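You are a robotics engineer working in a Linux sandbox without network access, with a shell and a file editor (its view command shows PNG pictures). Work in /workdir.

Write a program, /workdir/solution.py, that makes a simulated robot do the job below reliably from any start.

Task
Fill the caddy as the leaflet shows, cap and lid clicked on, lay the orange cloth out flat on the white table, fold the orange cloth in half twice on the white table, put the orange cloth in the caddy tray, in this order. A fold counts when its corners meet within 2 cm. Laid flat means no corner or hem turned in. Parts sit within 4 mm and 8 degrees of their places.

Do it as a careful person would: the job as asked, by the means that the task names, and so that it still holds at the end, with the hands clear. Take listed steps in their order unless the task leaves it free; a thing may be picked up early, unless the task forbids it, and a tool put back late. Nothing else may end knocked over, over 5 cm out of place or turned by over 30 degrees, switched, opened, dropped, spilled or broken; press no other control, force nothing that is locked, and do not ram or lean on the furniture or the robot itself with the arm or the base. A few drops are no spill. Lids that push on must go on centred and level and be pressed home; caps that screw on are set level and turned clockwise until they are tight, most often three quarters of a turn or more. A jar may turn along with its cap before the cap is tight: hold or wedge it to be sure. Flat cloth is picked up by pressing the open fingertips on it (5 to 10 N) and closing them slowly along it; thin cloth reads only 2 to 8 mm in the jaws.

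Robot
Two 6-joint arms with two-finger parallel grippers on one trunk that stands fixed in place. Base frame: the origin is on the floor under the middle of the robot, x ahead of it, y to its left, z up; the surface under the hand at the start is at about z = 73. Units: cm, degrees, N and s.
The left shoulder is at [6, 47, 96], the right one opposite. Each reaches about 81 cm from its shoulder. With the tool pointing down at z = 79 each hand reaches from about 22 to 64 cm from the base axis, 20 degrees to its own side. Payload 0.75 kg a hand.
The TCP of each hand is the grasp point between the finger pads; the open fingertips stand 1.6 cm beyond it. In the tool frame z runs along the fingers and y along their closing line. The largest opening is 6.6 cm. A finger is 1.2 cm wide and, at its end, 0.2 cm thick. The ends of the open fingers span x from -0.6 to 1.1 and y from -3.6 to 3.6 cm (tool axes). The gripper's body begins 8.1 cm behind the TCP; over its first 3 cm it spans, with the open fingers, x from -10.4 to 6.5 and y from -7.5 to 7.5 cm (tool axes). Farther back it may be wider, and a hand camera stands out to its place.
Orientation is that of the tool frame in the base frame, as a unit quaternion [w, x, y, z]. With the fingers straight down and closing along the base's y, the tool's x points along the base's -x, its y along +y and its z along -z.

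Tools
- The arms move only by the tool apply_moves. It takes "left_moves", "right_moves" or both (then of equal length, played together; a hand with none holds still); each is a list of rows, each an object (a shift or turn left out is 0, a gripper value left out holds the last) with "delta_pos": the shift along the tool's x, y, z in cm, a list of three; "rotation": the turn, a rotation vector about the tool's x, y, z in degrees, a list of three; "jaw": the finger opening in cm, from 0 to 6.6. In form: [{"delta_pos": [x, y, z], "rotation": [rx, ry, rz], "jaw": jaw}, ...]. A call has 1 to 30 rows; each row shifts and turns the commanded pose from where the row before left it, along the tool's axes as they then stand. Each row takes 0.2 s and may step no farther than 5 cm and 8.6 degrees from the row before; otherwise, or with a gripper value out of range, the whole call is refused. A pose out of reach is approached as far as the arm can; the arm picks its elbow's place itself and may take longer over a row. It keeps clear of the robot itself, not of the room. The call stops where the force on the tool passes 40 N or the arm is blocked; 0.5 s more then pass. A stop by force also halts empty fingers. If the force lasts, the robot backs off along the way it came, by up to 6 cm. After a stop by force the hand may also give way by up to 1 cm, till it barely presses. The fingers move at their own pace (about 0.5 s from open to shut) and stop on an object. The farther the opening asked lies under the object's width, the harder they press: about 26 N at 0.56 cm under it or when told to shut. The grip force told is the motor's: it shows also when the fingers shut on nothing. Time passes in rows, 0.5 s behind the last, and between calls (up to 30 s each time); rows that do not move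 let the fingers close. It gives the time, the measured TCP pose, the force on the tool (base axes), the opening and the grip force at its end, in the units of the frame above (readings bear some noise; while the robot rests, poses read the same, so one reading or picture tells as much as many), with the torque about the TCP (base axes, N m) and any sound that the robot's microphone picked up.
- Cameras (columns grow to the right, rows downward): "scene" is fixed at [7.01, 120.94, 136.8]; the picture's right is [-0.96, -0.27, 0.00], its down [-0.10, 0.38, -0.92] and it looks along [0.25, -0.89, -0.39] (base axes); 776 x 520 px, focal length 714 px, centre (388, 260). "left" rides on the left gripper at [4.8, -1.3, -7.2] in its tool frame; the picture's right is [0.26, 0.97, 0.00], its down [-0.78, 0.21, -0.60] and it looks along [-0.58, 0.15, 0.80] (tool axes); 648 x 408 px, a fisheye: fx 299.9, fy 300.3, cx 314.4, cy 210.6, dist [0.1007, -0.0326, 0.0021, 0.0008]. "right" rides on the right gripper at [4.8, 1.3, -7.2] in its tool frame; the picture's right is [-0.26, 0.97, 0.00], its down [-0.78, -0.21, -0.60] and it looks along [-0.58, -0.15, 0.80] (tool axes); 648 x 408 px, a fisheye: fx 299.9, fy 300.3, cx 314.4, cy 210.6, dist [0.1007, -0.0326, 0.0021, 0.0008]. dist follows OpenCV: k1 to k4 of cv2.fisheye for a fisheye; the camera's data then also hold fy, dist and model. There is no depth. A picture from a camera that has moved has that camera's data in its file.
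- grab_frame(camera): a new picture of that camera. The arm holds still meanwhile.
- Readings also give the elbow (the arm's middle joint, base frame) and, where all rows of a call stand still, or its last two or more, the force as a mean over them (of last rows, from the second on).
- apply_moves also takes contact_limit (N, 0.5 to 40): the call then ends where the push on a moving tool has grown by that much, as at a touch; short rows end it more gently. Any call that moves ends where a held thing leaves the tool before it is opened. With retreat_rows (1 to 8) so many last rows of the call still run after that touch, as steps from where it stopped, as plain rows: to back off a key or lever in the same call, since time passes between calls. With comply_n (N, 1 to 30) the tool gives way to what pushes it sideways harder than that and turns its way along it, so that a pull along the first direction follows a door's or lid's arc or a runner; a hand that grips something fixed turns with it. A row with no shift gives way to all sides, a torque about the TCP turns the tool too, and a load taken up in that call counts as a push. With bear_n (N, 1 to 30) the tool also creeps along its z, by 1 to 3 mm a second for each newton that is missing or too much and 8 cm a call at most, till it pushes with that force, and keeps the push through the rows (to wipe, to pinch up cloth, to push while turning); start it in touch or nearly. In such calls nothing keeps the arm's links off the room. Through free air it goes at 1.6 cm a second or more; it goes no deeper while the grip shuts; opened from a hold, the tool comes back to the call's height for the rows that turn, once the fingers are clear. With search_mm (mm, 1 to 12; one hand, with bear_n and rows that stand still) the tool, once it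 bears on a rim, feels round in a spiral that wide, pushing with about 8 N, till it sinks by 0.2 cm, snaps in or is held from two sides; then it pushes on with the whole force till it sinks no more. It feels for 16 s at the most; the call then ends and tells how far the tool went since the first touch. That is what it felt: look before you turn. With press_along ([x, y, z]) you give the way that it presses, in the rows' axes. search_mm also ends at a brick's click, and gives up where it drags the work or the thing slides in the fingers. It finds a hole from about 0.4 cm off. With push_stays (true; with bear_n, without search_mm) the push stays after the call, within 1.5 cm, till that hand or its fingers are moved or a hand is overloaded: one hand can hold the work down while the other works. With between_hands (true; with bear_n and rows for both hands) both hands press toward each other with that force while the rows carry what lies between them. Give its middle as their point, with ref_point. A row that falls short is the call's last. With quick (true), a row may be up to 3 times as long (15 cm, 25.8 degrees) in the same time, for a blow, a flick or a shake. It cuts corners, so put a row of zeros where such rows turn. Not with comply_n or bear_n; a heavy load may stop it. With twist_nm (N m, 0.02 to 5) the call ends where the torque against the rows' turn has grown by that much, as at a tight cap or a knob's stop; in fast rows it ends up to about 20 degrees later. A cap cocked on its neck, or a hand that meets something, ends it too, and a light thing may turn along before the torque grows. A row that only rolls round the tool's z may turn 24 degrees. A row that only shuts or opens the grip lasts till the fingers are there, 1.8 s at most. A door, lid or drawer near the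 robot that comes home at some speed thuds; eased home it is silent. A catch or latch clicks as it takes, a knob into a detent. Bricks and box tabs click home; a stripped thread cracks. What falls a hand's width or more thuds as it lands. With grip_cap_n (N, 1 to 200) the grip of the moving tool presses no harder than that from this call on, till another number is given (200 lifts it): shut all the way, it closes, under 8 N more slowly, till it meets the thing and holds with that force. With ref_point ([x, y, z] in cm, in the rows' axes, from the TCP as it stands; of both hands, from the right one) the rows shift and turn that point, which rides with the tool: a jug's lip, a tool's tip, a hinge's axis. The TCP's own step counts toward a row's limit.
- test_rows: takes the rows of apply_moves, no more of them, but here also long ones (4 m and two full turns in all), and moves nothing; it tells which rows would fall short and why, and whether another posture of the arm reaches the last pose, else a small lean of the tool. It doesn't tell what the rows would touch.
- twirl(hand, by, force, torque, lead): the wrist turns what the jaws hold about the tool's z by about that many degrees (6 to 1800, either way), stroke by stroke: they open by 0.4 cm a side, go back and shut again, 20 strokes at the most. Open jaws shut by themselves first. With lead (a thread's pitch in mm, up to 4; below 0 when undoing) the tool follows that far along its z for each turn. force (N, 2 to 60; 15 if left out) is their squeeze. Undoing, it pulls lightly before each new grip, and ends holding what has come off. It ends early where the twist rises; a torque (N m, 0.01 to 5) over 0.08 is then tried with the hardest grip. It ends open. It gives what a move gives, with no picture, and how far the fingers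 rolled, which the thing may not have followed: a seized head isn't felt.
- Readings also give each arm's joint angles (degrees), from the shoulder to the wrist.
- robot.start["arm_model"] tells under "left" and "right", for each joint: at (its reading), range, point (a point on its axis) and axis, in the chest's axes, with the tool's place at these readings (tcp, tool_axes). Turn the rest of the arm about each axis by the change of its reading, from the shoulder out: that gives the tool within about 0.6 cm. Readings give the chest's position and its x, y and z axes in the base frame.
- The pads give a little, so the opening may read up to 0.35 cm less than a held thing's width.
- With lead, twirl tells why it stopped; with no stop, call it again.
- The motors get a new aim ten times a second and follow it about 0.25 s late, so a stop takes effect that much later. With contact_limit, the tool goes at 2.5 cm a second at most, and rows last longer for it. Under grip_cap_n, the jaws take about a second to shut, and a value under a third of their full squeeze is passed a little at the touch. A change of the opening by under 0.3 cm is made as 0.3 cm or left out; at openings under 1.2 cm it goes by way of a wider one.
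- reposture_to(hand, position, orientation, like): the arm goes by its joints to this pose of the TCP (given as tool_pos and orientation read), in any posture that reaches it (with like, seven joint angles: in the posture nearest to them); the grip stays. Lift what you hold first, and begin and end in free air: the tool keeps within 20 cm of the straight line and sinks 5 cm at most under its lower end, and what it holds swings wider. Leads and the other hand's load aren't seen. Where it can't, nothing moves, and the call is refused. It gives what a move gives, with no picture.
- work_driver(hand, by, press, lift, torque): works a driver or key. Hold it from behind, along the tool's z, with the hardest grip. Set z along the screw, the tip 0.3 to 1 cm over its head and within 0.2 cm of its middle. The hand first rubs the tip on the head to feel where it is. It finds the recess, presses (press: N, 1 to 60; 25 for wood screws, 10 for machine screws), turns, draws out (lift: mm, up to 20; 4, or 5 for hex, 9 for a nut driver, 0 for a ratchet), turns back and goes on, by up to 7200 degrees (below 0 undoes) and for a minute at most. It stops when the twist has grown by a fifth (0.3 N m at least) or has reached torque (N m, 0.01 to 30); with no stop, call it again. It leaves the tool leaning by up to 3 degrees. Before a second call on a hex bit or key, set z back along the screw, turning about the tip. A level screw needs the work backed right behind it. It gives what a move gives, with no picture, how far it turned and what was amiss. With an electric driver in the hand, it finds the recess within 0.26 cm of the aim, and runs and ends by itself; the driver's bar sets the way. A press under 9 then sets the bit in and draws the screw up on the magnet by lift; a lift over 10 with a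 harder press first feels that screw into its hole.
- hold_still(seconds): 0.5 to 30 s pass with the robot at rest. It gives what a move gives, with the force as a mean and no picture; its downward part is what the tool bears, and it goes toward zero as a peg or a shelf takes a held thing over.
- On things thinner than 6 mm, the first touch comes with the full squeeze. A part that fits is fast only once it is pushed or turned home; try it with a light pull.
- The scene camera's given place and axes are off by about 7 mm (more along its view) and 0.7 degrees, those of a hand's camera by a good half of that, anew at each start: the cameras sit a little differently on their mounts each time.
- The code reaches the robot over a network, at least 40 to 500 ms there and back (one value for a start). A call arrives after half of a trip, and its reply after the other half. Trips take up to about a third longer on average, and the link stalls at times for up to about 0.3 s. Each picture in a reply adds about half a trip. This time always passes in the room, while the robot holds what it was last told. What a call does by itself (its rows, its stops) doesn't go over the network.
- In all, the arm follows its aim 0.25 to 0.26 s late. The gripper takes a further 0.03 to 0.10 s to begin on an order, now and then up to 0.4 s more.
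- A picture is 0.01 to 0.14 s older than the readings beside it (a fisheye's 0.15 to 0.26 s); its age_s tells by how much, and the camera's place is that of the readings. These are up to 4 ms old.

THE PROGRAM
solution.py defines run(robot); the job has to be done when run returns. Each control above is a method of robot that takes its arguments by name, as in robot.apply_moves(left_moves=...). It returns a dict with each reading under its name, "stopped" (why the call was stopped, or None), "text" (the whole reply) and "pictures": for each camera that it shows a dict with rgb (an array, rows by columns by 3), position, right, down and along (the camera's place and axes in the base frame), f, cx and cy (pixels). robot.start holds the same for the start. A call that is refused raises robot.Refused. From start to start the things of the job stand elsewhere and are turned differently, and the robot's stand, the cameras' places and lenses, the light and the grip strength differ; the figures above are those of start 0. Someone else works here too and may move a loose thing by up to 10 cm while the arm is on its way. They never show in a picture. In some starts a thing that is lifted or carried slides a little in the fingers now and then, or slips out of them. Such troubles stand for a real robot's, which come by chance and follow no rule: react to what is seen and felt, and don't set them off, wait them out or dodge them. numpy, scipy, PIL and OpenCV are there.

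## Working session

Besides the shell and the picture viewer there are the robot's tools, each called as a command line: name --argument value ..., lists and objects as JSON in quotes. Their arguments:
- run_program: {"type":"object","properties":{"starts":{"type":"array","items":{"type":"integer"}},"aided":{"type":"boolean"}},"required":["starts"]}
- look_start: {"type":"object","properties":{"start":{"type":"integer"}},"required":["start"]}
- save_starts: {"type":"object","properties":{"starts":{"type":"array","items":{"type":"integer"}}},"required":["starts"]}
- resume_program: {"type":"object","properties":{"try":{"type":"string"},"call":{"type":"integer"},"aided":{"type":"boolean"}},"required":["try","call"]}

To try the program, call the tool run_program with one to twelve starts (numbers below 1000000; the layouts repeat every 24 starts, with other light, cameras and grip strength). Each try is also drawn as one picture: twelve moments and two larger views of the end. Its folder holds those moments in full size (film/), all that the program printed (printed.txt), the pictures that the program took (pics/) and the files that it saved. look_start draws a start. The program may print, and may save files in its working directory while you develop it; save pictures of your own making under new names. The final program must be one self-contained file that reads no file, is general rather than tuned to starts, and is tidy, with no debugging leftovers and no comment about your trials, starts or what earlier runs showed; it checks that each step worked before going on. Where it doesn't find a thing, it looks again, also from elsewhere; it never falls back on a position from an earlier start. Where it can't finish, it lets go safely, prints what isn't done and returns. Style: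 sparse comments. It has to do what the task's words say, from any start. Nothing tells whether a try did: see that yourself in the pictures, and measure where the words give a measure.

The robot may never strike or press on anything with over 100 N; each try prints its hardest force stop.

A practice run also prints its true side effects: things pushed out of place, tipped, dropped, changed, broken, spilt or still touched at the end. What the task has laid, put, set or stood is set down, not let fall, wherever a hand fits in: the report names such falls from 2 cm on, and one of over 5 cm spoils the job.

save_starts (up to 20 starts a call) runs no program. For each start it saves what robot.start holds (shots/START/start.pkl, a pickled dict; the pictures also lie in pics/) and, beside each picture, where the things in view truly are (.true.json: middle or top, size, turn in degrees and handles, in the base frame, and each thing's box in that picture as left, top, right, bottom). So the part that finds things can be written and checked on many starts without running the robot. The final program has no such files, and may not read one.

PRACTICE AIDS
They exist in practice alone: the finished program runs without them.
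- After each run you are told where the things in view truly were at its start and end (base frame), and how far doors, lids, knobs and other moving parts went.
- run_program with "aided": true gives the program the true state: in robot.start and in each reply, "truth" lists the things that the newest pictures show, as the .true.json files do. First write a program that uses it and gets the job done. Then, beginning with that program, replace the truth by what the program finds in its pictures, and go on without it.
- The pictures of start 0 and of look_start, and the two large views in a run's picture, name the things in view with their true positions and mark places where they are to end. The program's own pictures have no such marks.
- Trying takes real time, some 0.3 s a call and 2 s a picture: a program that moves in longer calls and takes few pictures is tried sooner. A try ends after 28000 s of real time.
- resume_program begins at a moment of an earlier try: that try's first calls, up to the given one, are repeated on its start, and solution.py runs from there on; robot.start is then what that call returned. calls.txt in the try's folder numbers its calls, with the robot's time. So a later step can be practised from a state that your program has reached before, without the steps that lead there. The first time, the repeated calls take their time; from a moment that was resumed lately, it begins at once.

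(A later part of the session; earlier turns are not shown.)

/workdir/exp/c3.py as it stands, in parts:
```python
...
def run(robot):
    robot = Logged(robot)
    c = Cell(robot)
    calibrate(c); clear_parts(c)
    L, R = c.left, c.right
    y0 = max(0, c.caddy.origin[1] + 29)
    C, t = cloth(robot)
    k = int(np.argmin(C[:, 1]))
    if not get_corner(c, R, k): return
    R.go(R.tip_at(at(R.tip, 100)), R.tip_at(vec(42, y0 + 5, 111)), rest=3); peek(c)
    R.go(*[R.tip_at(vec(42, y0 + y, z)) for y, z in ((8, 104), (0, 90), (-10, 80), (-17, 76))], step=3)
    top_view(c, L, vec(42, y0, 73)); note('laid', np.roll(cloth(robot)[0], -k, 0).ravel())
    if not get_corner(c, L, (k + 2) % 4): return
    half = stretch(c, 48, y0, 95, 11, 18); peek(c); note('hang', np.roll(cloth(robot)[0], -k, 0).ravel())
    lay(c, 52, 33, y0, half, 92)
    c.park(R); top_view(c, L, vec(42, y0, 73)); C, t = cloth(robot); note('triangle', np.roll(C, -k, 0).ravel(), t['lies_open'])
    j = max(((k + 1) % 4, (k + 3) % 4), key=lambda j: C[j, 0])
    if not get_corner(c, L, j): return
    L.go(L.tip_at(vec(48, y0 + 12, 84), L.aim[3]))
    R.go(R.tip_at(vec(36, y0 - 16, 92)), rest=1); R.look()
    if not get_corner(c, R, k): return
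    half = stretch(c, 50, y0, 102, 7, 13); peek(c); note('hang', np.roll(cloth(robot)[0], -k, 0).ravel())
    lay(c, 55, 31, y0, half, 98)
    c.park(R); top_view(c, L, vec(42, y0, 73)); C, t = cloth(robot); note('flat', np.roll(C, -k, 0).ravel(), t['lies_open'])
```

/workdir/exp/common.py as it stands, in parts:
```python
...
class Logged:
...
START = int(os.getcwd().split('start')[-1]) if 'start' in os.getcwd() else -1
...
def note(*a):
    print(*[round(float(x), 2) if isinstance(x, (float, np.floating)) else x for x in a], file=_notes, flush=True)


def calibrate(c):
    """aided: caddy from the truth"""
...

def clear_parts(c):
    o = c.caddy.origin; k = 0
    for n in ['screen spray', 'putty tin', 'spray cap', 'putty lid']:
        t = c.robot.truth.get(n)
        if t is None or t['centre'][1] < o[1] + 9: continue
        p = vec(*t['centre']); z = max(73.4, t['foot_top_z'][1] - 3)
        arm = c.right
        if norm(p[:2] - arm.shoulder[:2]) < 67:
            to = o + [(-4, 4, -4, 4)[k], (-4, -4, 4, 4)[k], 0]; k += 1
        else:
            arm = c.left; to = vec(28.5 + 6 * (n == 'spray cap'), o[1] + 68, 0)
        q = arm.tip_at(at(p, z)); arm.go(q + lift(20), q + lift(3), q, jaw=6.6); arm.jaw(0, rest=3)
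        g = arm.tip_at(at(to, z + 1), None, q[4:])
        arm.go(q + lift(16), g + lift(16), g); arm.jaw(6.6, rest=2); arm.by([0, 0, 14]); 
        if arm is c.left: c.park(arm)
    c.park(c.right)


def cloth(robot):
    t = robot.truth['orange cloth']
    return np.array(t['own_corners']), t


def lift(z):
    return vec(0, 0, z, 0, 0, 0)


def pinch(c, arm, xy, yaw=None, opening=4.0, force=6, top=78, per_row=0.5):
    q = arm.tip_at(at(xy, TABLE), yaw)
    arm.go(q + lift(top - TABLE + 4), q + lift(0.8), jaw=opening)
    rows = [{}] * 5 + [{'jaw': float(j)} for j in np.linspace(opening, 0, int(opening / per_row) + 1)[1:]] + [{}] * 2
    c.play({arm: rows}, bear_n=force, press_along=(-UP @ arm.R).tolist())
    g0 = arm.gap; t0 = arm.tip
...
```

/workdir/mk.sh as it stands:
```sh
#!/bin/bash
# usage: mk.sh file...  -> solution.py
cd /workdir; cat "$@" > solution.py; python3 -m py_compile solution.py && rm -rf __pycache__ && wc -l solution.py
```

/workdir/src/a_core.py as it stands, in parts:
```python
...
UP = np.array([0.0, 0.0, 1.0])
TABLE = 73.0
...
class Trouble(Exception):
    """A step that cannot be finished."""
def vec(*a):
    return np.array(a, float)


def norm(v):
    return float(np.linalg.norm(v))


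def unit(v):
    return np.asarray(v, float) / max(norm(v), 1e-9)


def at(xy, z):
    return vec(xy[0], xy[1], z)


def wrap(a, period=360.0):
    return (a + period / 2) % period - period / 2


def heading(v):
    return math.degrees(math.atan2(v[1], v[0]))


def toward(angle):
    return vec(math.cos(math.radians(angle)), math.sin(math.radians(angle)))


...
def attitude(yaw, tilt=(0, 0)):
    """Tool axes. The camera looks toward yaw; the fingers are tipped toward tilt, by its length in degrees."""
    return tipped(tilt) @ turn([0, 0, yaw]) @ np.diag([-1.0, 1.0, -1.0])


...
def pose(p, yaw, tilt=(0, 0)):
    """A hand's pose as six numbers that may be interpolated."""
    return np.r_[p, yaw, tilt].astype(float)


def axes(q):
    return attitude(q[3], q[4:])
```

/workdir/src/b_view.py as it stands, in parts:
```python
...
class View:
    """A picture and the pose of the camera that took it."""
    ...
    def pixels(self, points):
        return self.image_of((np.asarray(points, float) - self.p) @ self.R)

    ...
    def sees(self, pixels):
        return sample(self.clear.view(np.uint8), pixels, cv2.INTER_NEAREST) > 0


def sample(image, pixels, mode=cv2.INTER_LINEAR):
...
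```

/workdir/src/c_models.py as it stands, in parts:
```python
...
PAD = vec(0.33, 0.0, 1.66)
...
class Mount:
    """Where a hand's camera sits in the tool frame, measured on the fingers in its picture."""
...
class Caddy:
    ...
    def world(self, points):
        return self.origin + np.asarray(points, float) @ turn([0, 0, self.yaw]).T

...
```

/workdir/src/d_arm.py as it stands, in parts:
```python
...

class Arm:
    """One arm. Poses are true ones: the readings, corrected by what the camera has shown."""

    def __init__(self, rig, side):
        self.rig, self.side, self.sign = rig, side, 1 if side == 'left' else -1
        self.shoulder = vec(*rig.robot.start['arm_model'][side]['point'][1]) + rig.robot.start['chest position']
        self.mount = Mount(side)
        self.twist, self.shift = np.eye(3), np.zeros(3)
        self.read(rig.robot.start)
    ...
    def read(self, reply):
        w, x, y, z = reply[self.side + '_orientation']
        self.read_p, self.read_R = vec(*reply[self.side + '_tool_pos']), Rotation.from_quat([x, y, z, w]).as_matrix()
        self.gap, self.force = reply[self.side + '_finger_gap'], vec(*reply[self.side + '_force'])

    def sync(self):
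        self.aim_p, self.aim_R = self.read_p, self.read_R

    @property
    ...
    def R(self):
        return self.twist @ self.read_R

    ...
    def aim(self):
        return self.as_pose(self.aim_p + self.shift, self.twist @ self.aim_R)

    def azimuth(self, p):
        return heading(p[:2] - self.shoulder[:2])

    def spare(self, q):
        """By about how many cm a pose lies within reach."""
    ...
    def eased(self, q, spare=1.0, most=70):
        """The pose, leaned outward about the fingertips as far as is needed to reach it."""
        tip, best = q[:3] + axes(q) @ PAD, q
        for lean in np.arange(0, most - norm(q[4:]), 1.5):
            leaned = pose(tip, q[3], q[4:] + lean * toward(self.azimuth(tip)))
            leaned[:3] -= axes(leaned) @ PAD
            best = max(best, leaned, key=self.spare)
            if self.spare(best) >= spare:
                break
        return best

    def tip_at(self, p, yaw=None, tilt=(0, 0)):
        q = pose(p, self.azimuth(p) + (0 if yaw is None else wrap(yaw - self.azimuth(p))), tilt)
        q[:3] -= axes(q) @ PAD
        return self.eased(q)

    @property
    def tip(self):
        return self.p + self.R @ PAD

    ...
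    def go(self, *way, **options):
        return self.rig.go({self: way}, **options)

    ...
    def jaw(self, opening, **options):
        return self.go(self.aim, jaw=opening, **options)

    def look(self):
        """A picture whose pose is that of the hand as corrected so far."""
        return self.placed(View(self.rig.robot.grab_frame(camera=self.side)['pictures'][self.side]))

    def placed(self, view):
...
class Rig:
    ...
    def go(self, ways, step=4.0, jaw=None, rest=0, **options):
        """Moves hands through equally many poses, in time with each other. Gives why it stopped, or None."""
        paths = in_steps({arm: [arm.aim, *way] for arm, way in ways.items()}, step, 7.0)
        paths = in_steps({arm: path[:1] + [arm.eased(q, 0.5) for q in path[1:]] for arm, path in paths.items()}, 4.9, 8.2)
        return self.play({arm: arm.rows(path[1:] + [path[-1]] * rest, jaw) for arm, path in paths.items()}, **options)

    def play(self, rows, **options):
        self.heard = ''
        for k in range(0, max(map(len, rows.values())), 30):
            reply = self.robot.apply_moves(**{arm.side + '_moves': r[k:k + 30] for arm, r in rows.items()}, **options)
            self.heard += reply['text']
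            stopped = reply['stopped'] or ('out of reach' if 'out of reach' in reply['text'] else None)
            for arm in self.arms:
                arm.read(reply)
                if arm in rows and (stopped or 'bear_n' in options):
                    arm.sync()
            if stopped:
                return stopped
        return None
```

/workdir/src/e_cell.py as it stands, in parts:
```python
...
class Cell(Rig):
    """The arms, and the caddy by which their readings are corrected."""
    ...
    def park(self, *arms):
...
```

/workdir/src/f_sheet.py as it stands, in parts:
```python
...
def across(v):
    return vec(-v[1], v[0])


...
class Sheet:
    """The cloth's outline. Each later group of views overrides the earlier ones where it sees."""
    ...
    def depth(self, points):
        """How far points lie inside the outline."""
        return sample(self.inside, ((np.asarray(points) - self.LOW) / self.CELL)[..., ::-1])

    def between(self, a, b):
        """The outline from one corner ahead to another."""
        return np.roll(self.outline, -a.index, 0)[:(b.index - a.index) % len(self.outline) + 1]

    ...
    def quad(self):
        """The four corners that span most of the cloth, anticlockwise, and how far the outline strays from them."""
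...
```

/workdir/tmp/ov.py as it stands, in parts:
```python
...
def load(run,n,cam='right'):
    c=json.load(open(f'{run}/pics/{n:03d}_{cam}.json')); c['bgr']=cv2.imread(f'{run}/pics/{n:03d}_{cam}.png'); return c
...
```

View /workdir/tmp/a.png

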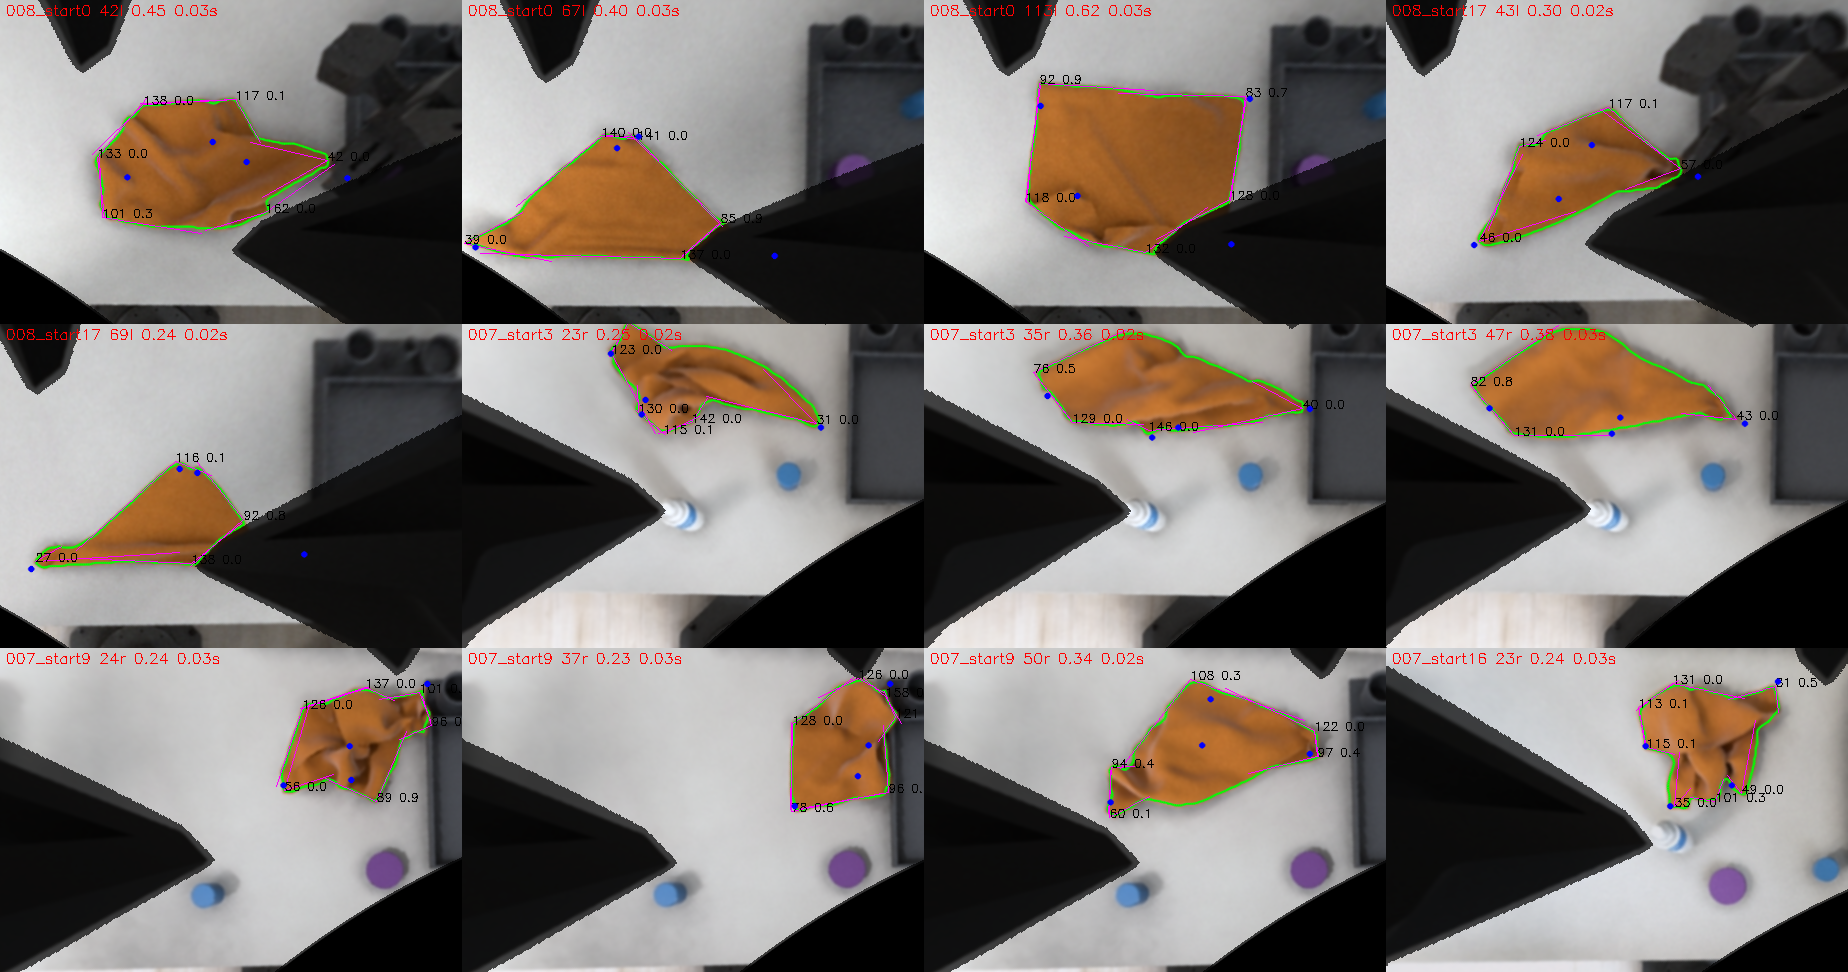

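```bash
cd /workdir && python3 - <<'E'
s=open('src/d_arm.py').read()
s=s.replace('''class Arm:''','''def raised(q, by):
    return q + vec(0, 0, by, 0, 0, 0)


def tip_of(q):
    return q[:3] + axes(q) @ PAD


def tip_pose(p, yaw, tilt=(0, 0)):
    return pose(p - attitude(yaw, tilt) @ PAD, yaw, tilt)


def clearance(q, gap, balls):
    """Least distance from the hand at a pose to balls (x, y, z, radius)."""
    x, y, z = ((balls[:, :3] - q[:3]) @ axes(q)).T
    y, back = np.abs(y), np.clip(PAD[2] - z, 0, 7)

    def box(x0, x1, y0, y1, end):
        return np.linalg.norm([np.maximum(np.maximum(x0 - x, x - x1), 0), np.maximum(np.maximum(y0 - y, y - y1), 0),
                               np.maximum(z - end, 0)], axis=0)

    fingers = box(-0.16 - 0.4 * back, 0.83 + 0.31 * back, gap / 2, gap / 2 + 0.25 + 0.41 * back, PAD[2])
    body = np.minimum.reduce([box(-3.5, 3.5, 0, 7.5, -8), box(-10.4, 0, 0, 3.2, -8), box(0, 6.5, 0, 3.2, -6.3)])
    return float((np.minimum(fingers, body) - balls[:, 3]).min())


def hand_balls(q):
    balls = np.array([(0, 0, -1, 2.8), (0, 0, -5.5, 4), (0, 5, -10, 3), (0, -5, -10, 3), (-7.5, 0, -11, 3.3),
                      (4, 0, -9, 2.8), (0, 0, -12, 4.5), (0, 0, -19, 4.5)])
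    return np.column_stack([q[:3] + balls[:, :3] @ axes(q).T, balls[:, 3]])


class Arm:''')
s=s.replace('''        tip, best = q[:3] + axes(q) @ PAD, q
        for lean in np.arange(0, most - norm(q[4:]), 1.5):
            leaned = pose(tip, q[3], q[4:] + lean * toward(self.azimuth(tip)))
            leaned[:3] -= axes(leaned) @ PAD
            best = max(best, leaned, key=self.spare)
''','''        tip, best = tip_of(q), q
        for lean in np.arange(0, min(most, 38 + 3 * (tip[2] - TABLE)) - norm(q[4:]), 1.5):
            best = max(best, tip_pose(tip, q[3], q[4:] + lean * toward(self.azimuth(tip))), key=self.spare)
''')
s=s.replace('''        q = pose(p, self.azimuth(p) + (0 if yaw is None else wrap(yaw - self.azimuth(p))), tilt)
        q[:3] -= axes(q) @ PAD
        return self.eased(q)
''','''        return self.eased(tip_pose(p, self.azimuth(p) if yaw is None else self.yaw_at(p, yaw), tilt))

    def yaw_at(self, p, yaw):
        return self.azimuth(p) + wrap(yaw - self.azimuth(p))
''')
s=s.replace('''                if arm in rows and (stopped or 'bear_n' in options):
                    arm.sync()
''','''                if arm in rows and (stopped or 'bear_n' in options):
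                    arm.sync(0.0 if stopped else 0.6)
''')
s=s.replace('''    def sync(self):
        self.aim_p, self.aim_R = self.read_p, self.read_R
''','''    def sync(self, deeper=0.0):
        self.aim_p, self.aim_R = self.read_p - deeper * UP, self.read_R

    def bound_drift(self):
        """In free air the command lies no farther from the reading than friction can hold the arm."""
        self.aim_p = self.read_p + np.clip(self.aim_p - self.read_p, (-0.7, -0.7, -0.6), (0.7, 0.7, 1.6))
''')
s=s.replace('''        return self.placed(View(self.rig''','''        if self.gap > 2:
            self.bound_drift()
        return self.placed(View(self.rig''')
open('src/d_arm.py','w').write(s)
E
cat > src/g_cloth.py <<'E'


# ---------------------------------------------------------------- laying out and folding

class Pinch:
    def __init__(self, arm, q, opening, cost):
        self.arm, self.q, self.opening, self.cost = arm, q, opening, cost
        self.spot = tip_of(q)[:2]


class ClothWork:
    OPENING, FORCE, MARGIN = 3.0, 6, 0.6

    def __init__(self, cell):
        self.cell, self.left, self.right = cell, cell.left, cell.right
        self.front, self.back, right_end, left_end = cell.free_table()
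        self.y = float(np.clip(0, right_end + 20, max(right_end + 20, left_end - 24)))
        self.views, self.held_at = [], None

    def survey(self):
        middle = vec(self.front + 17, self.y)
        self.cell.go({arm: [raised(arm.aim, max(0, 80 - arm.aim[2])),
                            pose(at(middle + (-8, 20 * arm.sign), 115), -85 * arm.sign, (0, -5 * arm.sign))]
                      for arm in self.cell.arms}, step=4.8, jaw=6.6, rest=1)
        self.views = [arm.look() for arm in self.cell.arms]
        sheet = Sheet(self.views)
        if not sheet.found:
            raise Trouble('the cloth was not found')
        return sheet

    def plan_pinch(self, arm, sheet, spot, closing, opening, spin=0.0, turns=range(-90, 90, 15), others=()):
        """The best pinch near a spot with both fingertips on the cloth, or None.

        closing: the heading that the fingers should close along; spin: how far the hand will be turned after.
        """
        balls = np.vstack([self.cell.obstacles(), *[hand_balls(q) for q in others]])
        middles = spot + np.moveaxis(np.mgrid[-7:7.1:0.2, -7:7.1:0.2], 0, -1).reshape(-1, 2)
        best = None
        for off in turns:
            line = toward(closing + off)
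            ends = [s * (opening / 2 + 0.1) * line + t * across(line) for s in (-1, 1) for t in (-0.5, 0.5)]
            margin = np.min([sheet.depth(middles + end) for end in ends], axis=0)
            costs = np.linalg.norm(middles - spot, axis=1) + 5 * np.maximum(self.MARGIN - margin, 0) + 0.02 * abs(off)
            p = at(middles[costs.argmin()], TABLE)
            for yaw in (arm.yaw_at(p, closing + off + s) for s in (-90, 90)):
                for lean in sorted(range(-36, 37, 3), key=abs):
                    cost = costs.min() + 0.02 * abs(lean) + 0.006 * abs(yaw + spin)
                    if best and cost > best.cost or abs(yaw + spin - arm.azimuth(vec(42, self.y))) > 150:
                        break
                    q = tip_pose(p, yaw, lean * toward(yaw))
                    if arm.spare(q) > 0.8 and min(clearance(raised(q, z), opening, balls) for z in (0, 4)) > 0.8:
                        best = Pinch(arm, q, opening, cost)
                        break
        return best

    def hover(self, pinches):
        ways = {}
        for pinch in pinches:
            over = pinch.arm.eased(raised(pinch.q, 10))
            ways[pinch.arm] = [raised(over, np.clip(pinch.arm.aim[2] - over[2], 0, 7)), over]
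        self.cell.go(ways, step=4.8, jaw=6.6, rest=1)

    def pinch(self, plan, spot, force=None):
        """Looks closely from above the planned pinch, then presses and closes. Gives the pinch that holds, or None."""
        arm, force = plan.arm, force or self.FORCE
        for attempt in range(3):
            sheet = Sheet(self.views, [arm.look()])
            closing, opening = plan.q[3] + 90, plan.opening + 0.5 * attempt
            self.MARGIN = 0.6 + 0.3 * attempt
            pinch = sheet.found and self.plan_pinch(arm, sheet, spot, closing, opening, -plan.q[3], (0, -15, 15))
            self.MARGIN = 0.6
            if not pinch:
                return None
            q = pinch.q - np.r_[0.3 * toward(arm.azimuth(pinch.q)), 0, 0, 0, 0]
            arm.go(raised(q, 5), raised(q, 0.6), jaw=opening)
            jaws = np.linspace(opening, 0, int(opening / 0.45) + 1)[1:]
            rows = [{}] * 4 + [{'jaw': float(j), 'delta_pos': [0, 0, 0.002]} for j in jaws] + [{}] * 2
            self.cell.play({arm: rows}, bear_n=force + 1.5 * attempt, press_along=(-UP @ arm.R).tolist())
            self.note_pinch(pinch, sheet, attempt)
            if arm.gap > 0.08:
                pinch.spot = arm.tip[:2]
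                return pinch
            arm.go(raised(pinch.q, 3), jaw=2.0)
            self.hover([pinch])
        return None

    def note_pinch(self, *a):
        pass

    def release(self, pinches):
        self.cell.play({p.arm: [{'jaw': float(j), 'delta_pos': [0, 0, -0.002]} for j in np.linspace(0.8, p.opening + 0.5, 3)]
                        + p.arm.rows([raised(p.arm.aim, z) for z in (0, 1.5, 3.5, 7)]) for p in pinches})

    def plan_pair(self, sheet, a, b):
        """Pinches at two spots, the left hand's first, and the turn that sets them side by side."""
        a, b = (a, b) if a[1] > b[1] else (b, a)
        spin = wrap(90 - heading(a - b))
        first = self.plan_pinch(self.left, sheet, a, heading(a - b), self.OPENING, spin)
        second = first and self.plan_pinch(self.right, sheet, b, heading(a - b), self.OPENING, spin, others=[first.q])
        return second and ((first, second), (a, b), spin)

    def choices(self, sheet):
        """Pairs of spots to lift the cloth by, the likeliest first."""
        pairs = []
        for a, b in itertools.permutations(sheet.corners, 2):
            length, line = norm(b.p - a.p), unit(b.p - a.p)
            edge = sheet.between(a, b)
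            stray = np.abs((edge - a.p) @ across(line)).max()
            if self.held_at is not None and 13 < length < SIDE + 2 and stray < 2.5 and len(edge) * sheet.STEP < 1.3 * length:
                was_held = max(abs(a.p[0] - self.held_at), abs(b.p[0] - self.held_at)) < 7
                pairs.append((1 + length / SIDE + 0.3 * (a.trueness + b.trueness) - 0.12 * stray - was_held
                              + 0.2 * abs(line[1]), a.p, b.p, True))
            elif length > 12 and a.index < b.index:
                spots = [c.p + np.clip(max(c.runs) - 3, 0, 5) * c.sides[int(np.argmax(c.runs))] for c in (a, b)]
                sharp = sum(np.clip((130 - c.angle) / 40, 0, 1) - 0.3 * min(c.blunt, 2) for c in (a, b))
                pairs.append((length / 40 + 0.2 * sharp + 0.2 * abs(line[1]), *spots, False))
        return [pair[1:] for pair in sorted(pairs, key=lambda pair: -pair[0])]

    def side_by_side(self, yaws, x, span, z):
        return {arm: [arm.tip_at(vec(x, self.y + arm.sign * span / 2, z), yaw)] for arm, yaw in yaws.items()}

    def holding(self):
        return min(self.left.gap, self.right.gap) > 0.08

    def spread(self, sheet, plans, spots, spin):
        """Lifts the cloth by two spots, draws it taut and trails it onto the table."""
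        self.hover(plans)
        pinches = [self.pinch(plan, spot) for plan, spot in zip(plans, spots)]
        if not all(pinches):
            return self.release([p for p in pinches if p] or plans)
        a, b = (p.spot for p in pinches)
        yaws = {p.arm: p.q[3] + spin for p in pinches}
        span = max(norm(a - b) - 0.5, 16.5)
        outward = (sheet.middle - (a + b) / 2) @ across(unit(a - b)) > 2.5
        reach = 6 + math.sqrt(68 ** 2 - (47 + abs(self.y) - 13) ** 2)
        near, far = self.front + 3.5, min(self.back - 3, reach)
        start, end = (self.front - 3, min(far - 1.5, near + SIDE + 1)) if outward else (far, near)
        high = self.side_by_side(yaws, start, span, TABLE + 31)
        self.cell.go({arm: [raised(arm.aim, 8), (raised(arm.aim, 30) + way[0]) / 2, *way] for arm, way in high.items()})
        while span < 37 and self.holding():
            wanted = span + 2.5
            self.cell.go(self.side_by_side(yaws, start, wanted, TABLE + 31))
            span = min(wanted, norm(self.left.tip - self.right.tip) + 0.5)
            self.note_stretch(wanted, span)
            if wanted - span > 0.7:
                span -= 1.2
                break
        hang = np.interp(span, (27, 35), (27, 20))
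        ways = {arm: [] for arm in yaws}
        for share, z in ((0, hang + 3), (0.14, hang - 0.5), (0.5, 0.55 * hang), (0.85, 3.5), (0.96, 1.2), (1, 0.4)):
            for arm, way in self.side_by_side(yaws, start + share * (end - start), span, TABLE + z).items():
                ways[arm] += way
        if self.holding() and self.cell.go(ways, step=3) is None:
            self.held_at = end
        else:
            self.cell.go(self.side_by_side(yaws, self.front + 17, span, TABLE + 2))
            self.held_at = None
        self.release(pinches)

    def note_stretch(self, *a):
        pass

    def shake_out(self, sheet):
        """Lifts the cloth by one corner and trails it across the middle of the table."""
        plans = [(self.plan_pinch(arm, sheet, c.p, heading(sum(c.sides)) + 90, self.OPENING), c)
                 for c in sheet.corners for arm in self.cell.arms]
        plans = [(plan, c) for plan, c in plans if plan]
        if not plans:
            raise Trouble('the cloth is out of reach')
        plan, corner = min(plans, key=lambda pc: pc[0].cost + pc[1].angle / 30)
        arm = plan.arm
        self.hover([plan])
        pinch = self.pinch(plan, corner.p)
        if pinch:
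            way = [arm.tip_at(vec(self.front + x, self.y + arm.sign * y, TABLE + z)) for x, y, z in
                   ((19, -12, 38), (19, -9, 33), (17, 6, 14), (15, 15, 3), (14.5, 17, 0.4))]
            arm.go(raised(arm.aim, 8), raised(arm.aim, 22), *way)
            self.release([pinch])
        self.held_at = None

    def square(self):
        """The cloth's corners if it lies flat, else None."""
        for views in ([self.views[0]], [self.views[1]], self.views):
            corners, stray = Sheet(views).quad()
            if stray < 1.3:
                sides = np.linalg.norm(corners - np.roll(corners, 1, 0), axis=1)
                diagonals = np.linalg.norm(corners[:2] - corners[2:], axis=1)
                if sides.min() > SIDE - 1.5 and diagonals.min() > 1.414 * SIDE - 2.5:
                    return corners
        return None

    def lay_flat(self):
        areas = []
        for _ in range(14):
            sheet = self.survey()
            corners = self.square()
            if corners is not None:
                return corners
            areas.append(sheet.area)
            plan = next(filter(None, (self.plan_pair(sheet, a, b) for a, b, _ in self.choices(sheet)[:8])), None)
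            stuck = len(areas) > 2 and max(areas[-2:]) < min(areas[-3] + 40, 0.7 * SIDE ** 2)
            if plan and not stuck:
                self.spread(sheet, *plan)
            else:
                self.shake_out(sheet)
                areas = []
        raise Trouble('the cloth would not lie flat')

    FOLD_LEAN, FOLD_OVER = 20, 0.0

    def first_fold(self, corners):
        """Takes the far edge over to the near one."""
        sheet = Sheet(self.views)
        order = corners[np.argsort(corners[:, 0])]
        near, far = (pair[np.argsort(-pair[:, 1])] for pair in (order[:2], order[2:]))
        closing = heading(far[0] - far[1])
        plans = [self.plan_pinch(arm, sheet, p, closing, self.OPENING, turns=(0, -15, 15, -30, 30))
                 for arm, p in zip(self.cell.arms, far)]
        self.hover(plans)
        pinches = [self.pinch(plan, p) for plan, p in zip(plans, far)]
        if not all(pinches):
            return self.release([p for p in pinches if p] or plans)
        self.fold_over(pinches, far, near, unit(near.mean(0) - far.mean(0)))

    def fold_over(self, pinches, sources, targets, way):
        def pose_at(pinch, p, z, lean):
            return pinch.arm.tip_at(at(p, TABLE + z), pinch.q[3], -lean * way)

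        ends = []
        for pinch, source, target in zip(pinches, sources, targets):
            inset = pinch.spot - source
            ends.append(target + inset - 2 * (inset @ way) * way + self.FOLD_OVER * way)
        arch = ((0.03, 3), (0.15, 6.5), (0.35, 9.3), (0.55, 9.8), (0.72, 7.5), (0.85, 4.5))
        self.cell.go({p.arm: [pose_at(p, p.spot + s * (end - p.spot), z, 5) for s, z in arch]
                      for p, end in zip(pinches, ends)}, step=2.5, rest=1)
        self.note_fold(pinches, ends)
        self.cell.go({p.arm: [pose_at(p, end - back * way, z, self.FOLD_LEAN) for back, z in ((1, 2), (0, 0.7))]
                      for p, end in zip(pinches, ends)}, step=2, rest=1)
        self.note_fold(pinches, ends)
        self.release(pinches)

    def note_fold(self, *a):
        pass

    WIDE, HARD = 4.5, 8

    def second_fold(self):
        """Takes the left end over to the right one."""
        sheet = Sheet(self.views)
        corners = cv2.boxPoints(cv2.minAreaRect(np.float32(sheet.outline))).astype(float)
        order = corners[np.argsort(corners[:, 1])]
        target, source = order[:2].mean(0), order[2:].mean(0)
        way = unit(target - source)
        arm = max(self.cell.arms, key=lambda arm: min(arm.spare(tip_pose(at(p, TABLE), arm.azimuth(p))) for p in (source, target)))
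        plan = self.plan_pinch(arm, sheet, source, heading(way) + 90, self.WIDE, -arm.azimuth(source), (0,))
        self.hover([plan])
        pinch = self.pinch(plan, source, self.HARD)
        if pinch:
            self.fold_over([pinch], [source], [target], way)

    def stow(self):
        sheet, arm, caddy = Sheet(self.views), self.right, self.cell.caddy
        corners = cv2.boxPoints(cv2.minAreaRect(np.float32(sheet.outline))).astype(float)
        order = corners[np.argsort(corners[:, 1])]
        source = order[:2].mean(0)
        way = unit(source - order[2:].mean(0))
        plan = self.plan_pinch(arm, sheet, source - 0.8 * way, heading(way) + 90, self.WIDE + 0.5, -arm.azimuth(source), (0,))
        self.hover([plan])
        pinch = self.pinch(plan, source - 2.2 * way, self.HARD)
        if pinch:
            yaw = pinch.q[3] + wrap(caddy.yaw - 90 - heading(way))
            poses = [arm.tip_at(caddy.world([0, y, z]), yaw) for y, z in ((8, 18), (6, 15), (2, 9), (-3, 3.5), (-5, 1.3))]
            arm.go(arm.tip_at(at(pinch.spot - 3 * way, TABLE + 7), pinch.q[3]), raised(pinch.q, 18), *poses, step=3)
            self.release([pinch])
E
python3 - <<'E'
s=open('/workdir/exp/common.py').read()
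i=s.index('def clear_parts'); 
s=s[:i]+'''def clear_parts(c):
    o = c.caddy.origin
    for n in ['screen spray', 'putty tin', 'spray cap', 'putty lid']:
        t = c.robot.truth.get(n)
        if t is None or t['centre'][1] < o[1] + 9: continue
        p = vec(*t['centre']); z = 77 if n == 'screen spray' else 73.3
        arm = c.right if p[1] < 0 else c.left
        q = arm.tip_at(at(p, z)); arm.go(raised(q, 14), raised(q, 3), q, jaw=6.6, step=4.8); arm.jaw(0, rest=1)
        g = arm.tip_at(vec(o[0] - 24.5, p[1], z + 14), None)
        arm.go(raised(q, 12), g, step=4.8); arm.jaw(6.6)
        if arm is c.left: c.park(arm)


def cloth(robot):
    t = robot.truth['orange cloth']
    return np.array(t['own_corners']), t


def aided_room(c):
    T = c.robot.truth; tb = T['white table']['top']; o = c.caddy.origin
    front = tb[0] - 32
    balls = [(16.5 - 2, y, 81, 2) for y in np.arange(-50, 50, 2.)]
    for e in (-9.2, 9.2):
        for u in np.arange(-9.2, 9.3, 1.0): balls += [(*c.caddy.world([u, e, 1.7]), 0.5), (*c.caddy.world([e, u, 1.7]), 0.5)]
    for (x, y, ri, ro, top), h in zip(Caddy.SOCKETS.values(), (4.6, 11.6, 11)):
        balls += [(*c.caddy.world([x, y, z]), ro) for z in np.arange(1, h - ro + 0.5, 1.0)]
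    balls += [(front + 38 + 0.49 * h + 1, y, 73 + h, 1) for y in np.arange(o[1] - 10, o[1] + 44, 2) for h in np.arange(0, 27, 2)]
    balls += [(front + 25.4, o[1] + 74, 73, 11)]
    balls = np.array(balls)
    c.obstacles = lambda: balls
    c.free_table = lambda: (front, front + 37.5, o[1] + 9.5, o[1] + 62)
'''
open('/workdir/exp/common.py','w').write(s)
E
cat > exp/clothlog.py <<'E'

def plan_pic(v, x=(20, 66), y=(-32, 36), cell=0.16):
    g = np.stack(np.meshgrid(np.arange(x[1], x[0], -cell), np.arange(y[1], y[0], -cell), indexing='ij'), -1)
    px = v.pixels(np.dstack([g, np.full(g.shape[:2], 73.2)]))
    im = sample(v.rgb / v.white * 215, px); ok = v.sees(px)
    return np.clip(im, 0, 255)[:, :, ::-1], ok, lambda p: tuple(int(round(a)) for a in ((y[1] - p[1]) / cell, (x[1] - p[0]) / cell))


class Watched(ClothWork):
    k = 0; im = None
    def save(self):
        if self.im is not None: cv2.imwrite('s%02d.png' % self.k, self.im)
    def survey(self):
        S = super().survey(); robot = self.cell.robot
        (a, oa, f), (b, ob, _) = [plan_pic(v, y=(self.y - 30, self.y + 30)) for v in self.views]
        wa, wb = oa + 1e-3, ob + 1e-3
        self.im = np.ascontiguousarray(((a * wa[..., None] + b * wb[..., None]) / (wa + wb)[..., None]).astype(np.uint8)); self.f = f; self.k += 1
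        txt = ''
        if 'orange cloth' in robot.truth:
            C, t = cloth(robot); txt = '%.2f' % t['lies_open']
            for p in C: cv2.circle(self.im, f(p), 3, (255, 0, 0) if p[2] < 73.25 else (255, 255, 0), -1)
            note(robot.n, 'SURVEY', self.k, 't', robot.last.get('time', ''), 'area', S.area / 784, 'open', txt, C.ravel())
        else: note(robot.n, 'SURVEY', self.k, 'area', S.area / 784)
        for c in S.corners: cv2.circle(self.im, f(c.p), 2, (0, 200, 0), -1)
        cv2.putText(self.im, '%d/%d a%.2f %s' % (START, self.k, S.area / 784, txt), (4, 14), 0, .5, (0, 0, 255), 1)
        self.save()
        return S
    def note_pinch(self, p, sheet, attempt):
        arm = p.arm; line = toward(p.q[3] + 90) * p.opening / 2; t = arm.tip[:2]
        m = min(sheet.depth(t + line), sheet.depth(t - line))
        note(self.cell.robot.n, ' pinch', arm.side[0], attempt, p.spot, 'off', arm.tip - at(p.spot, 73), 'yaw', round(p.q[3]), 'lean', round(norm(p.q[4:])), 'op', p.opening, 'margin', float(m), 'GAP', arm.gap)
        col = (0, 0, 0) if arm.gap > 0.08 else (0, 0, 255)
        cv2.line(self.im, self.f(t + line), self.f(t - line), col, 2); cv2.putText(self.im, '%.2f' % arm.gap, self.f(t + (1.5, 2)), 0, .4, col, 1); self.save()
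    def note_stretch(self, wanted, span):
        note('   stretch', wanted, span, self.left.gap, self.right.gap)
    def note_fold(self, pinches, ends):
        for p, e in zip(pinches, ends):
            p.arm.look(); note(self.cell.robot.n, '   fold', p.arm.side[0], 'tip', p.arm.tip, 'end', e, 'gap', p.arm.gap)
        if 'orange cloth' in self.cell.robot.truth: note('      ', cloth(self.cell.robot)[0].ravel())
    def shake_out(self, sheet):
        note('  SHAKE'); super().shake_out(sheet)
E
cat > exp/c4.py <<'E'

def run(robot):
    robot = Logged(robot)
    c = Cell(robot)
    calibrate(c); aided_room(c); clear_parts(c)
    w = Watched(c)
    w.FOLD_LEAN = (20, 0, 28)[START % 3]
    n = [0]; survey = w.survey
    def limited():
        S = survey(); n[0] += 1
        if n[0] > 5 and w.square() is None: raise Trouble('enough')
        return S
    w.survey = limited
    try:
        corners = w.lay_flat()
    except Trouble as e:
        note(e); return
    w.survey = survey
    note('FLAT', corners.ravel())
    w.first_fold(corners); w.survey()
    w.second_fold(); w.survey()
    w.stow(); w.right.go(w.right.tip_at(c.caddy.world([-4, -3, 25]), 20), jaw=6.6, rest=1); w.right.look(); note('END', cloth(robot)[0].ravel(), c.caddy.origin)
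E
./mk.sh src/*.py exp/common.py exp/clothlog.py exp/c4.py
cat > tmp/fake.py <<'E'
"""a crude stand-in for the robot: follows rows exactly, gives recorded pictures; finds crashes only"""
import pickle,sys,os,json,cv2,numpy as np,glob
from scipy.spatial.transform import Rotation
class Fake:
    class Refused(Exception): pass
    def __init__(s,k,pics=None):
        s.start=pickle.load(open(f'/workdir/shots/{k}/start.pkl','rb')); s.k=k
        T={}
        for c in ('scene','left','right'):
            for t in json.load(open(f'/workdir/shots/{k}/pics/000_{c}.true.json'))['things']: T[t['name']]=t
        s.T=T; s.start['truth']=list(T.values()); s.r={k:v for k,v in s.start.items() if k not in('pictures','arm_model')}; s.rows=0; s.calls=0
    def apply_moves(s,left_moves=None,right_moves=None,**kw):
        s.calls+=1
        if left_moves and right_moves: assert len(left_moves)==len(right_moves)
        for side,rows in (('left',left_moves),('right',right_moves)):
            if not rows: continue
            assert 1<=len(rows)<=30; json.dumps(rows)
            w,x,y,z=s.r[side+'_orientation']; R=Rotation.from_quat([x,y,z,w]); p=np.array(s.r[side+'_tool_pos'])
            for row in rows:
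                d=np.array(row.get('delta_pos',[0,0,0]),float); a=np.array(row.get('rotation',[0,0,0]),float)
                assert np.linalg.norm(d)<=5 and np.linalg.norm(a)<=8.6,(d,a)
                p=p+R.apply(d); R=R*Rotation.from_rotvec(np.radians(a))
                if 'jaw' in row: assert 0<=row['jaw']<=6.6; s.r[side+'_finger_gap']=max(row['jaw'],0.16)
            x,y,z,w=R.as_quat(); s.r[side+'_orientation']=[w,x,y,z]; s.r[side+'_tool_pos']=list(p)
        s.r['time']+=0.2*len(left_moves or right_moves)+0.8
        return dict(s.r,text='')
    def grab_frame(s,camera):
        return {'pictures':{camera:s.draw(camera)},'text':'','truth':list(s.T.values())}
    def draw(s,cam):
        import solution as S
        pic=dict(s.start['pictures'][cam]); v=S.View(pic); m=S.Mount(cam)
        w,x,y,z=s.r[cam+'_orientation']; R=Rotation.from_quat([x,y,z,w]).as_matrix()
        v.p,v.R=np.array(s.r[cam+'_tool_pos'])+R@m.p,R@m.R
        im=np.full((408,648,3),200,np.uint8); P=np.array(s.shape(),float)
        P=np.concatenate([np.linspace(a,b,20) for a,b in zip(P,np.roll(P,-1,0))])
        cv2.fillPoly(im,[np.int32(v.pixels(np.c_[P,np.full(len(P),73.1)])*8)],(180,85,22),cv2.LINE_AA,3)
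        return dict(pic,rgb=im,position=list(v.p))
E
cat > tmp/f4.py <<'E'
import sys,os; sys.path[:0]=['/workdir','/workdir/tmp']; os.makedirs('/tmp/x_start0',exist_ok=True); os.chdir('/tmp/x_start0')
import fake, solution as S, time
f=fake.Fake(0); shapes=[[(44,8),(47,-2),(54,-11),(60,-8),(60,6)],[(29,-14),(47,3),(29,21)],[(28,-11),(56,-10),(55,18),(27,17)],[(28,-11),(42,-10.5),(41,17.5),(27,17)],[(28,-11),(42,-10.5),(41.5,3.5),(27.5,3)]]
k=[-1]; f.shape=lambda: shapes[max(0,k[0])]
old=S.ClothWork.survey
def sv(self): k[0]+=1; return old(self)
S.ClothWork.survey=sv
t=time.time(); S.run(f); print(open('notes.txt').read()); print(f.calls,f.r['time'],time.time()-t)
E
python3 tmp/f4.py 2>&1 | grep -v stretch | cut -c1-160
```

```text
1307 solution.py
R True [ 4.03  0.35 -4.03] [-0.49  0.43  0.34]
L False [0. 0. 0.] [0. 0. 0.]
20 SURVEY 1 t  area 0.2 open 0.30 [ 44.5   8.4  74.   47.2   2.6  73.1  54.4 -11.3  73.1  58.9   3.6  75. ]
  SHAKE
24  pinch l 0 [46.82  5.68] off [-0.21  0.21  0.59] yaw 4 lean 0 op 3.0 margin 0.51 GAP 0.16
29 SURVEY 2 t  area 0.31 open 0.30 [ 44.5   8.4  74.   47.2   2.6  73.1  54.4 -11.3  73.1  58.9   3.6  75. ]
33  pinch l 0 [30.79 14.18] off [-0.18  0.24  1.19] yaw -4 lean 0 op 3.0 margin 1.42 GAP 0.16
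36  pinch r 0 [30.39 -5.34] off [-0.15 -0.26  0.59] yaw -4 lean 0 op 3.0 margin 1.02 GAP 0.16
49 SURVEY 3 t  area 0.88 open 0.30 [ 44.5   8.4  74.   47.2   2.6  73.1  54.4 -11.3  73.1  58.9   3.6  75. ]
FLAT [ 28.27 -11.3   56.46 -10.33  55.47  17.83  27.32  16.91]
53  pinch l 0 [53.87 16.03] off [-0.25  0.16  1.19] yaw 2 lean 0 op 3.0 margin 0.61 GAP 0.16
56  pinch r 0 [54.66 -6.93] off [-0.23 -0.19  1.19] yaw 2 lean 21 op 3.0 margin 0.68 GAP 0.16
58    fold l tip [32.93 15.52 78.1 ] end [29.28 15.4 ] gap 0.16
59    fold r tip [33.73 -7.84 78.1 ] end [30.07 -7.97] gap 0.16
       [ 44.5   8.4  74.   47.2   2.6  73.1  54.4 -11.3  73.1  58.9   3.6  75. ]
61    fold l tip [29.28 15.4  74.3 ] end [29.28 15.4 ] gap 0.16
62    fold r tip [30.07 -7.97 74.3 ] end [30.07 -7.97] gap 0.16
       [ 44.5   8.4  74.   47.2   2.6  73.1  54.4 -11.3  73.1  58.9   3.6  75. ]
66 SURVEY 4 t  area 0.42 open 0.30 [ 44.5   8.4  74.   47.2   2.6  73.1  54.4 -11.3  73.1  58.9   3.6  75. ]
70  pinch l 0 [35.3 16. ] off [-0.21  0.22  1.18] yaw -90 lean 0 op 4.5 margin 0.88 GAP 0.16
72    fold l tip [35.09 -3.02 78.1 ] end [35.09 -6.42] gap 0.16
       [ 44.5   8.4  74.   47.2   2.6  73.1  54.4 -11.3  73.1  58.9   3.6  75. ]
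74    fold l tip [35.09 -6.42 74.3 ] end [35.09 -6.42] gap 0.16
       [ 44.5   8.4  74.   47.2   2.6  73.1  54.4 -11.3  73.1  58.9   3.6  75. ]
78 SURVEY 5 t  area 0.19 open 0.30 [ 44.5   8.4  74.   47.2   2.6  73.1  54.4 -11.3  73.1  58.9   3.6  75. ]
82  pinch r 0 [35.3 -5.4] off [-0.17 -0.25  1.18] yaw 90 lean 0 op 5.0 margin 3.85 GAP 0.16
END [ 44.5   8.4  74.   47.2   2.6  73.1  54.4 -11.3  73.1  58.9   3.6  75. ] [ 45.3 -25.   73. ]

61 153.7999999999999 3.899928331375122
```

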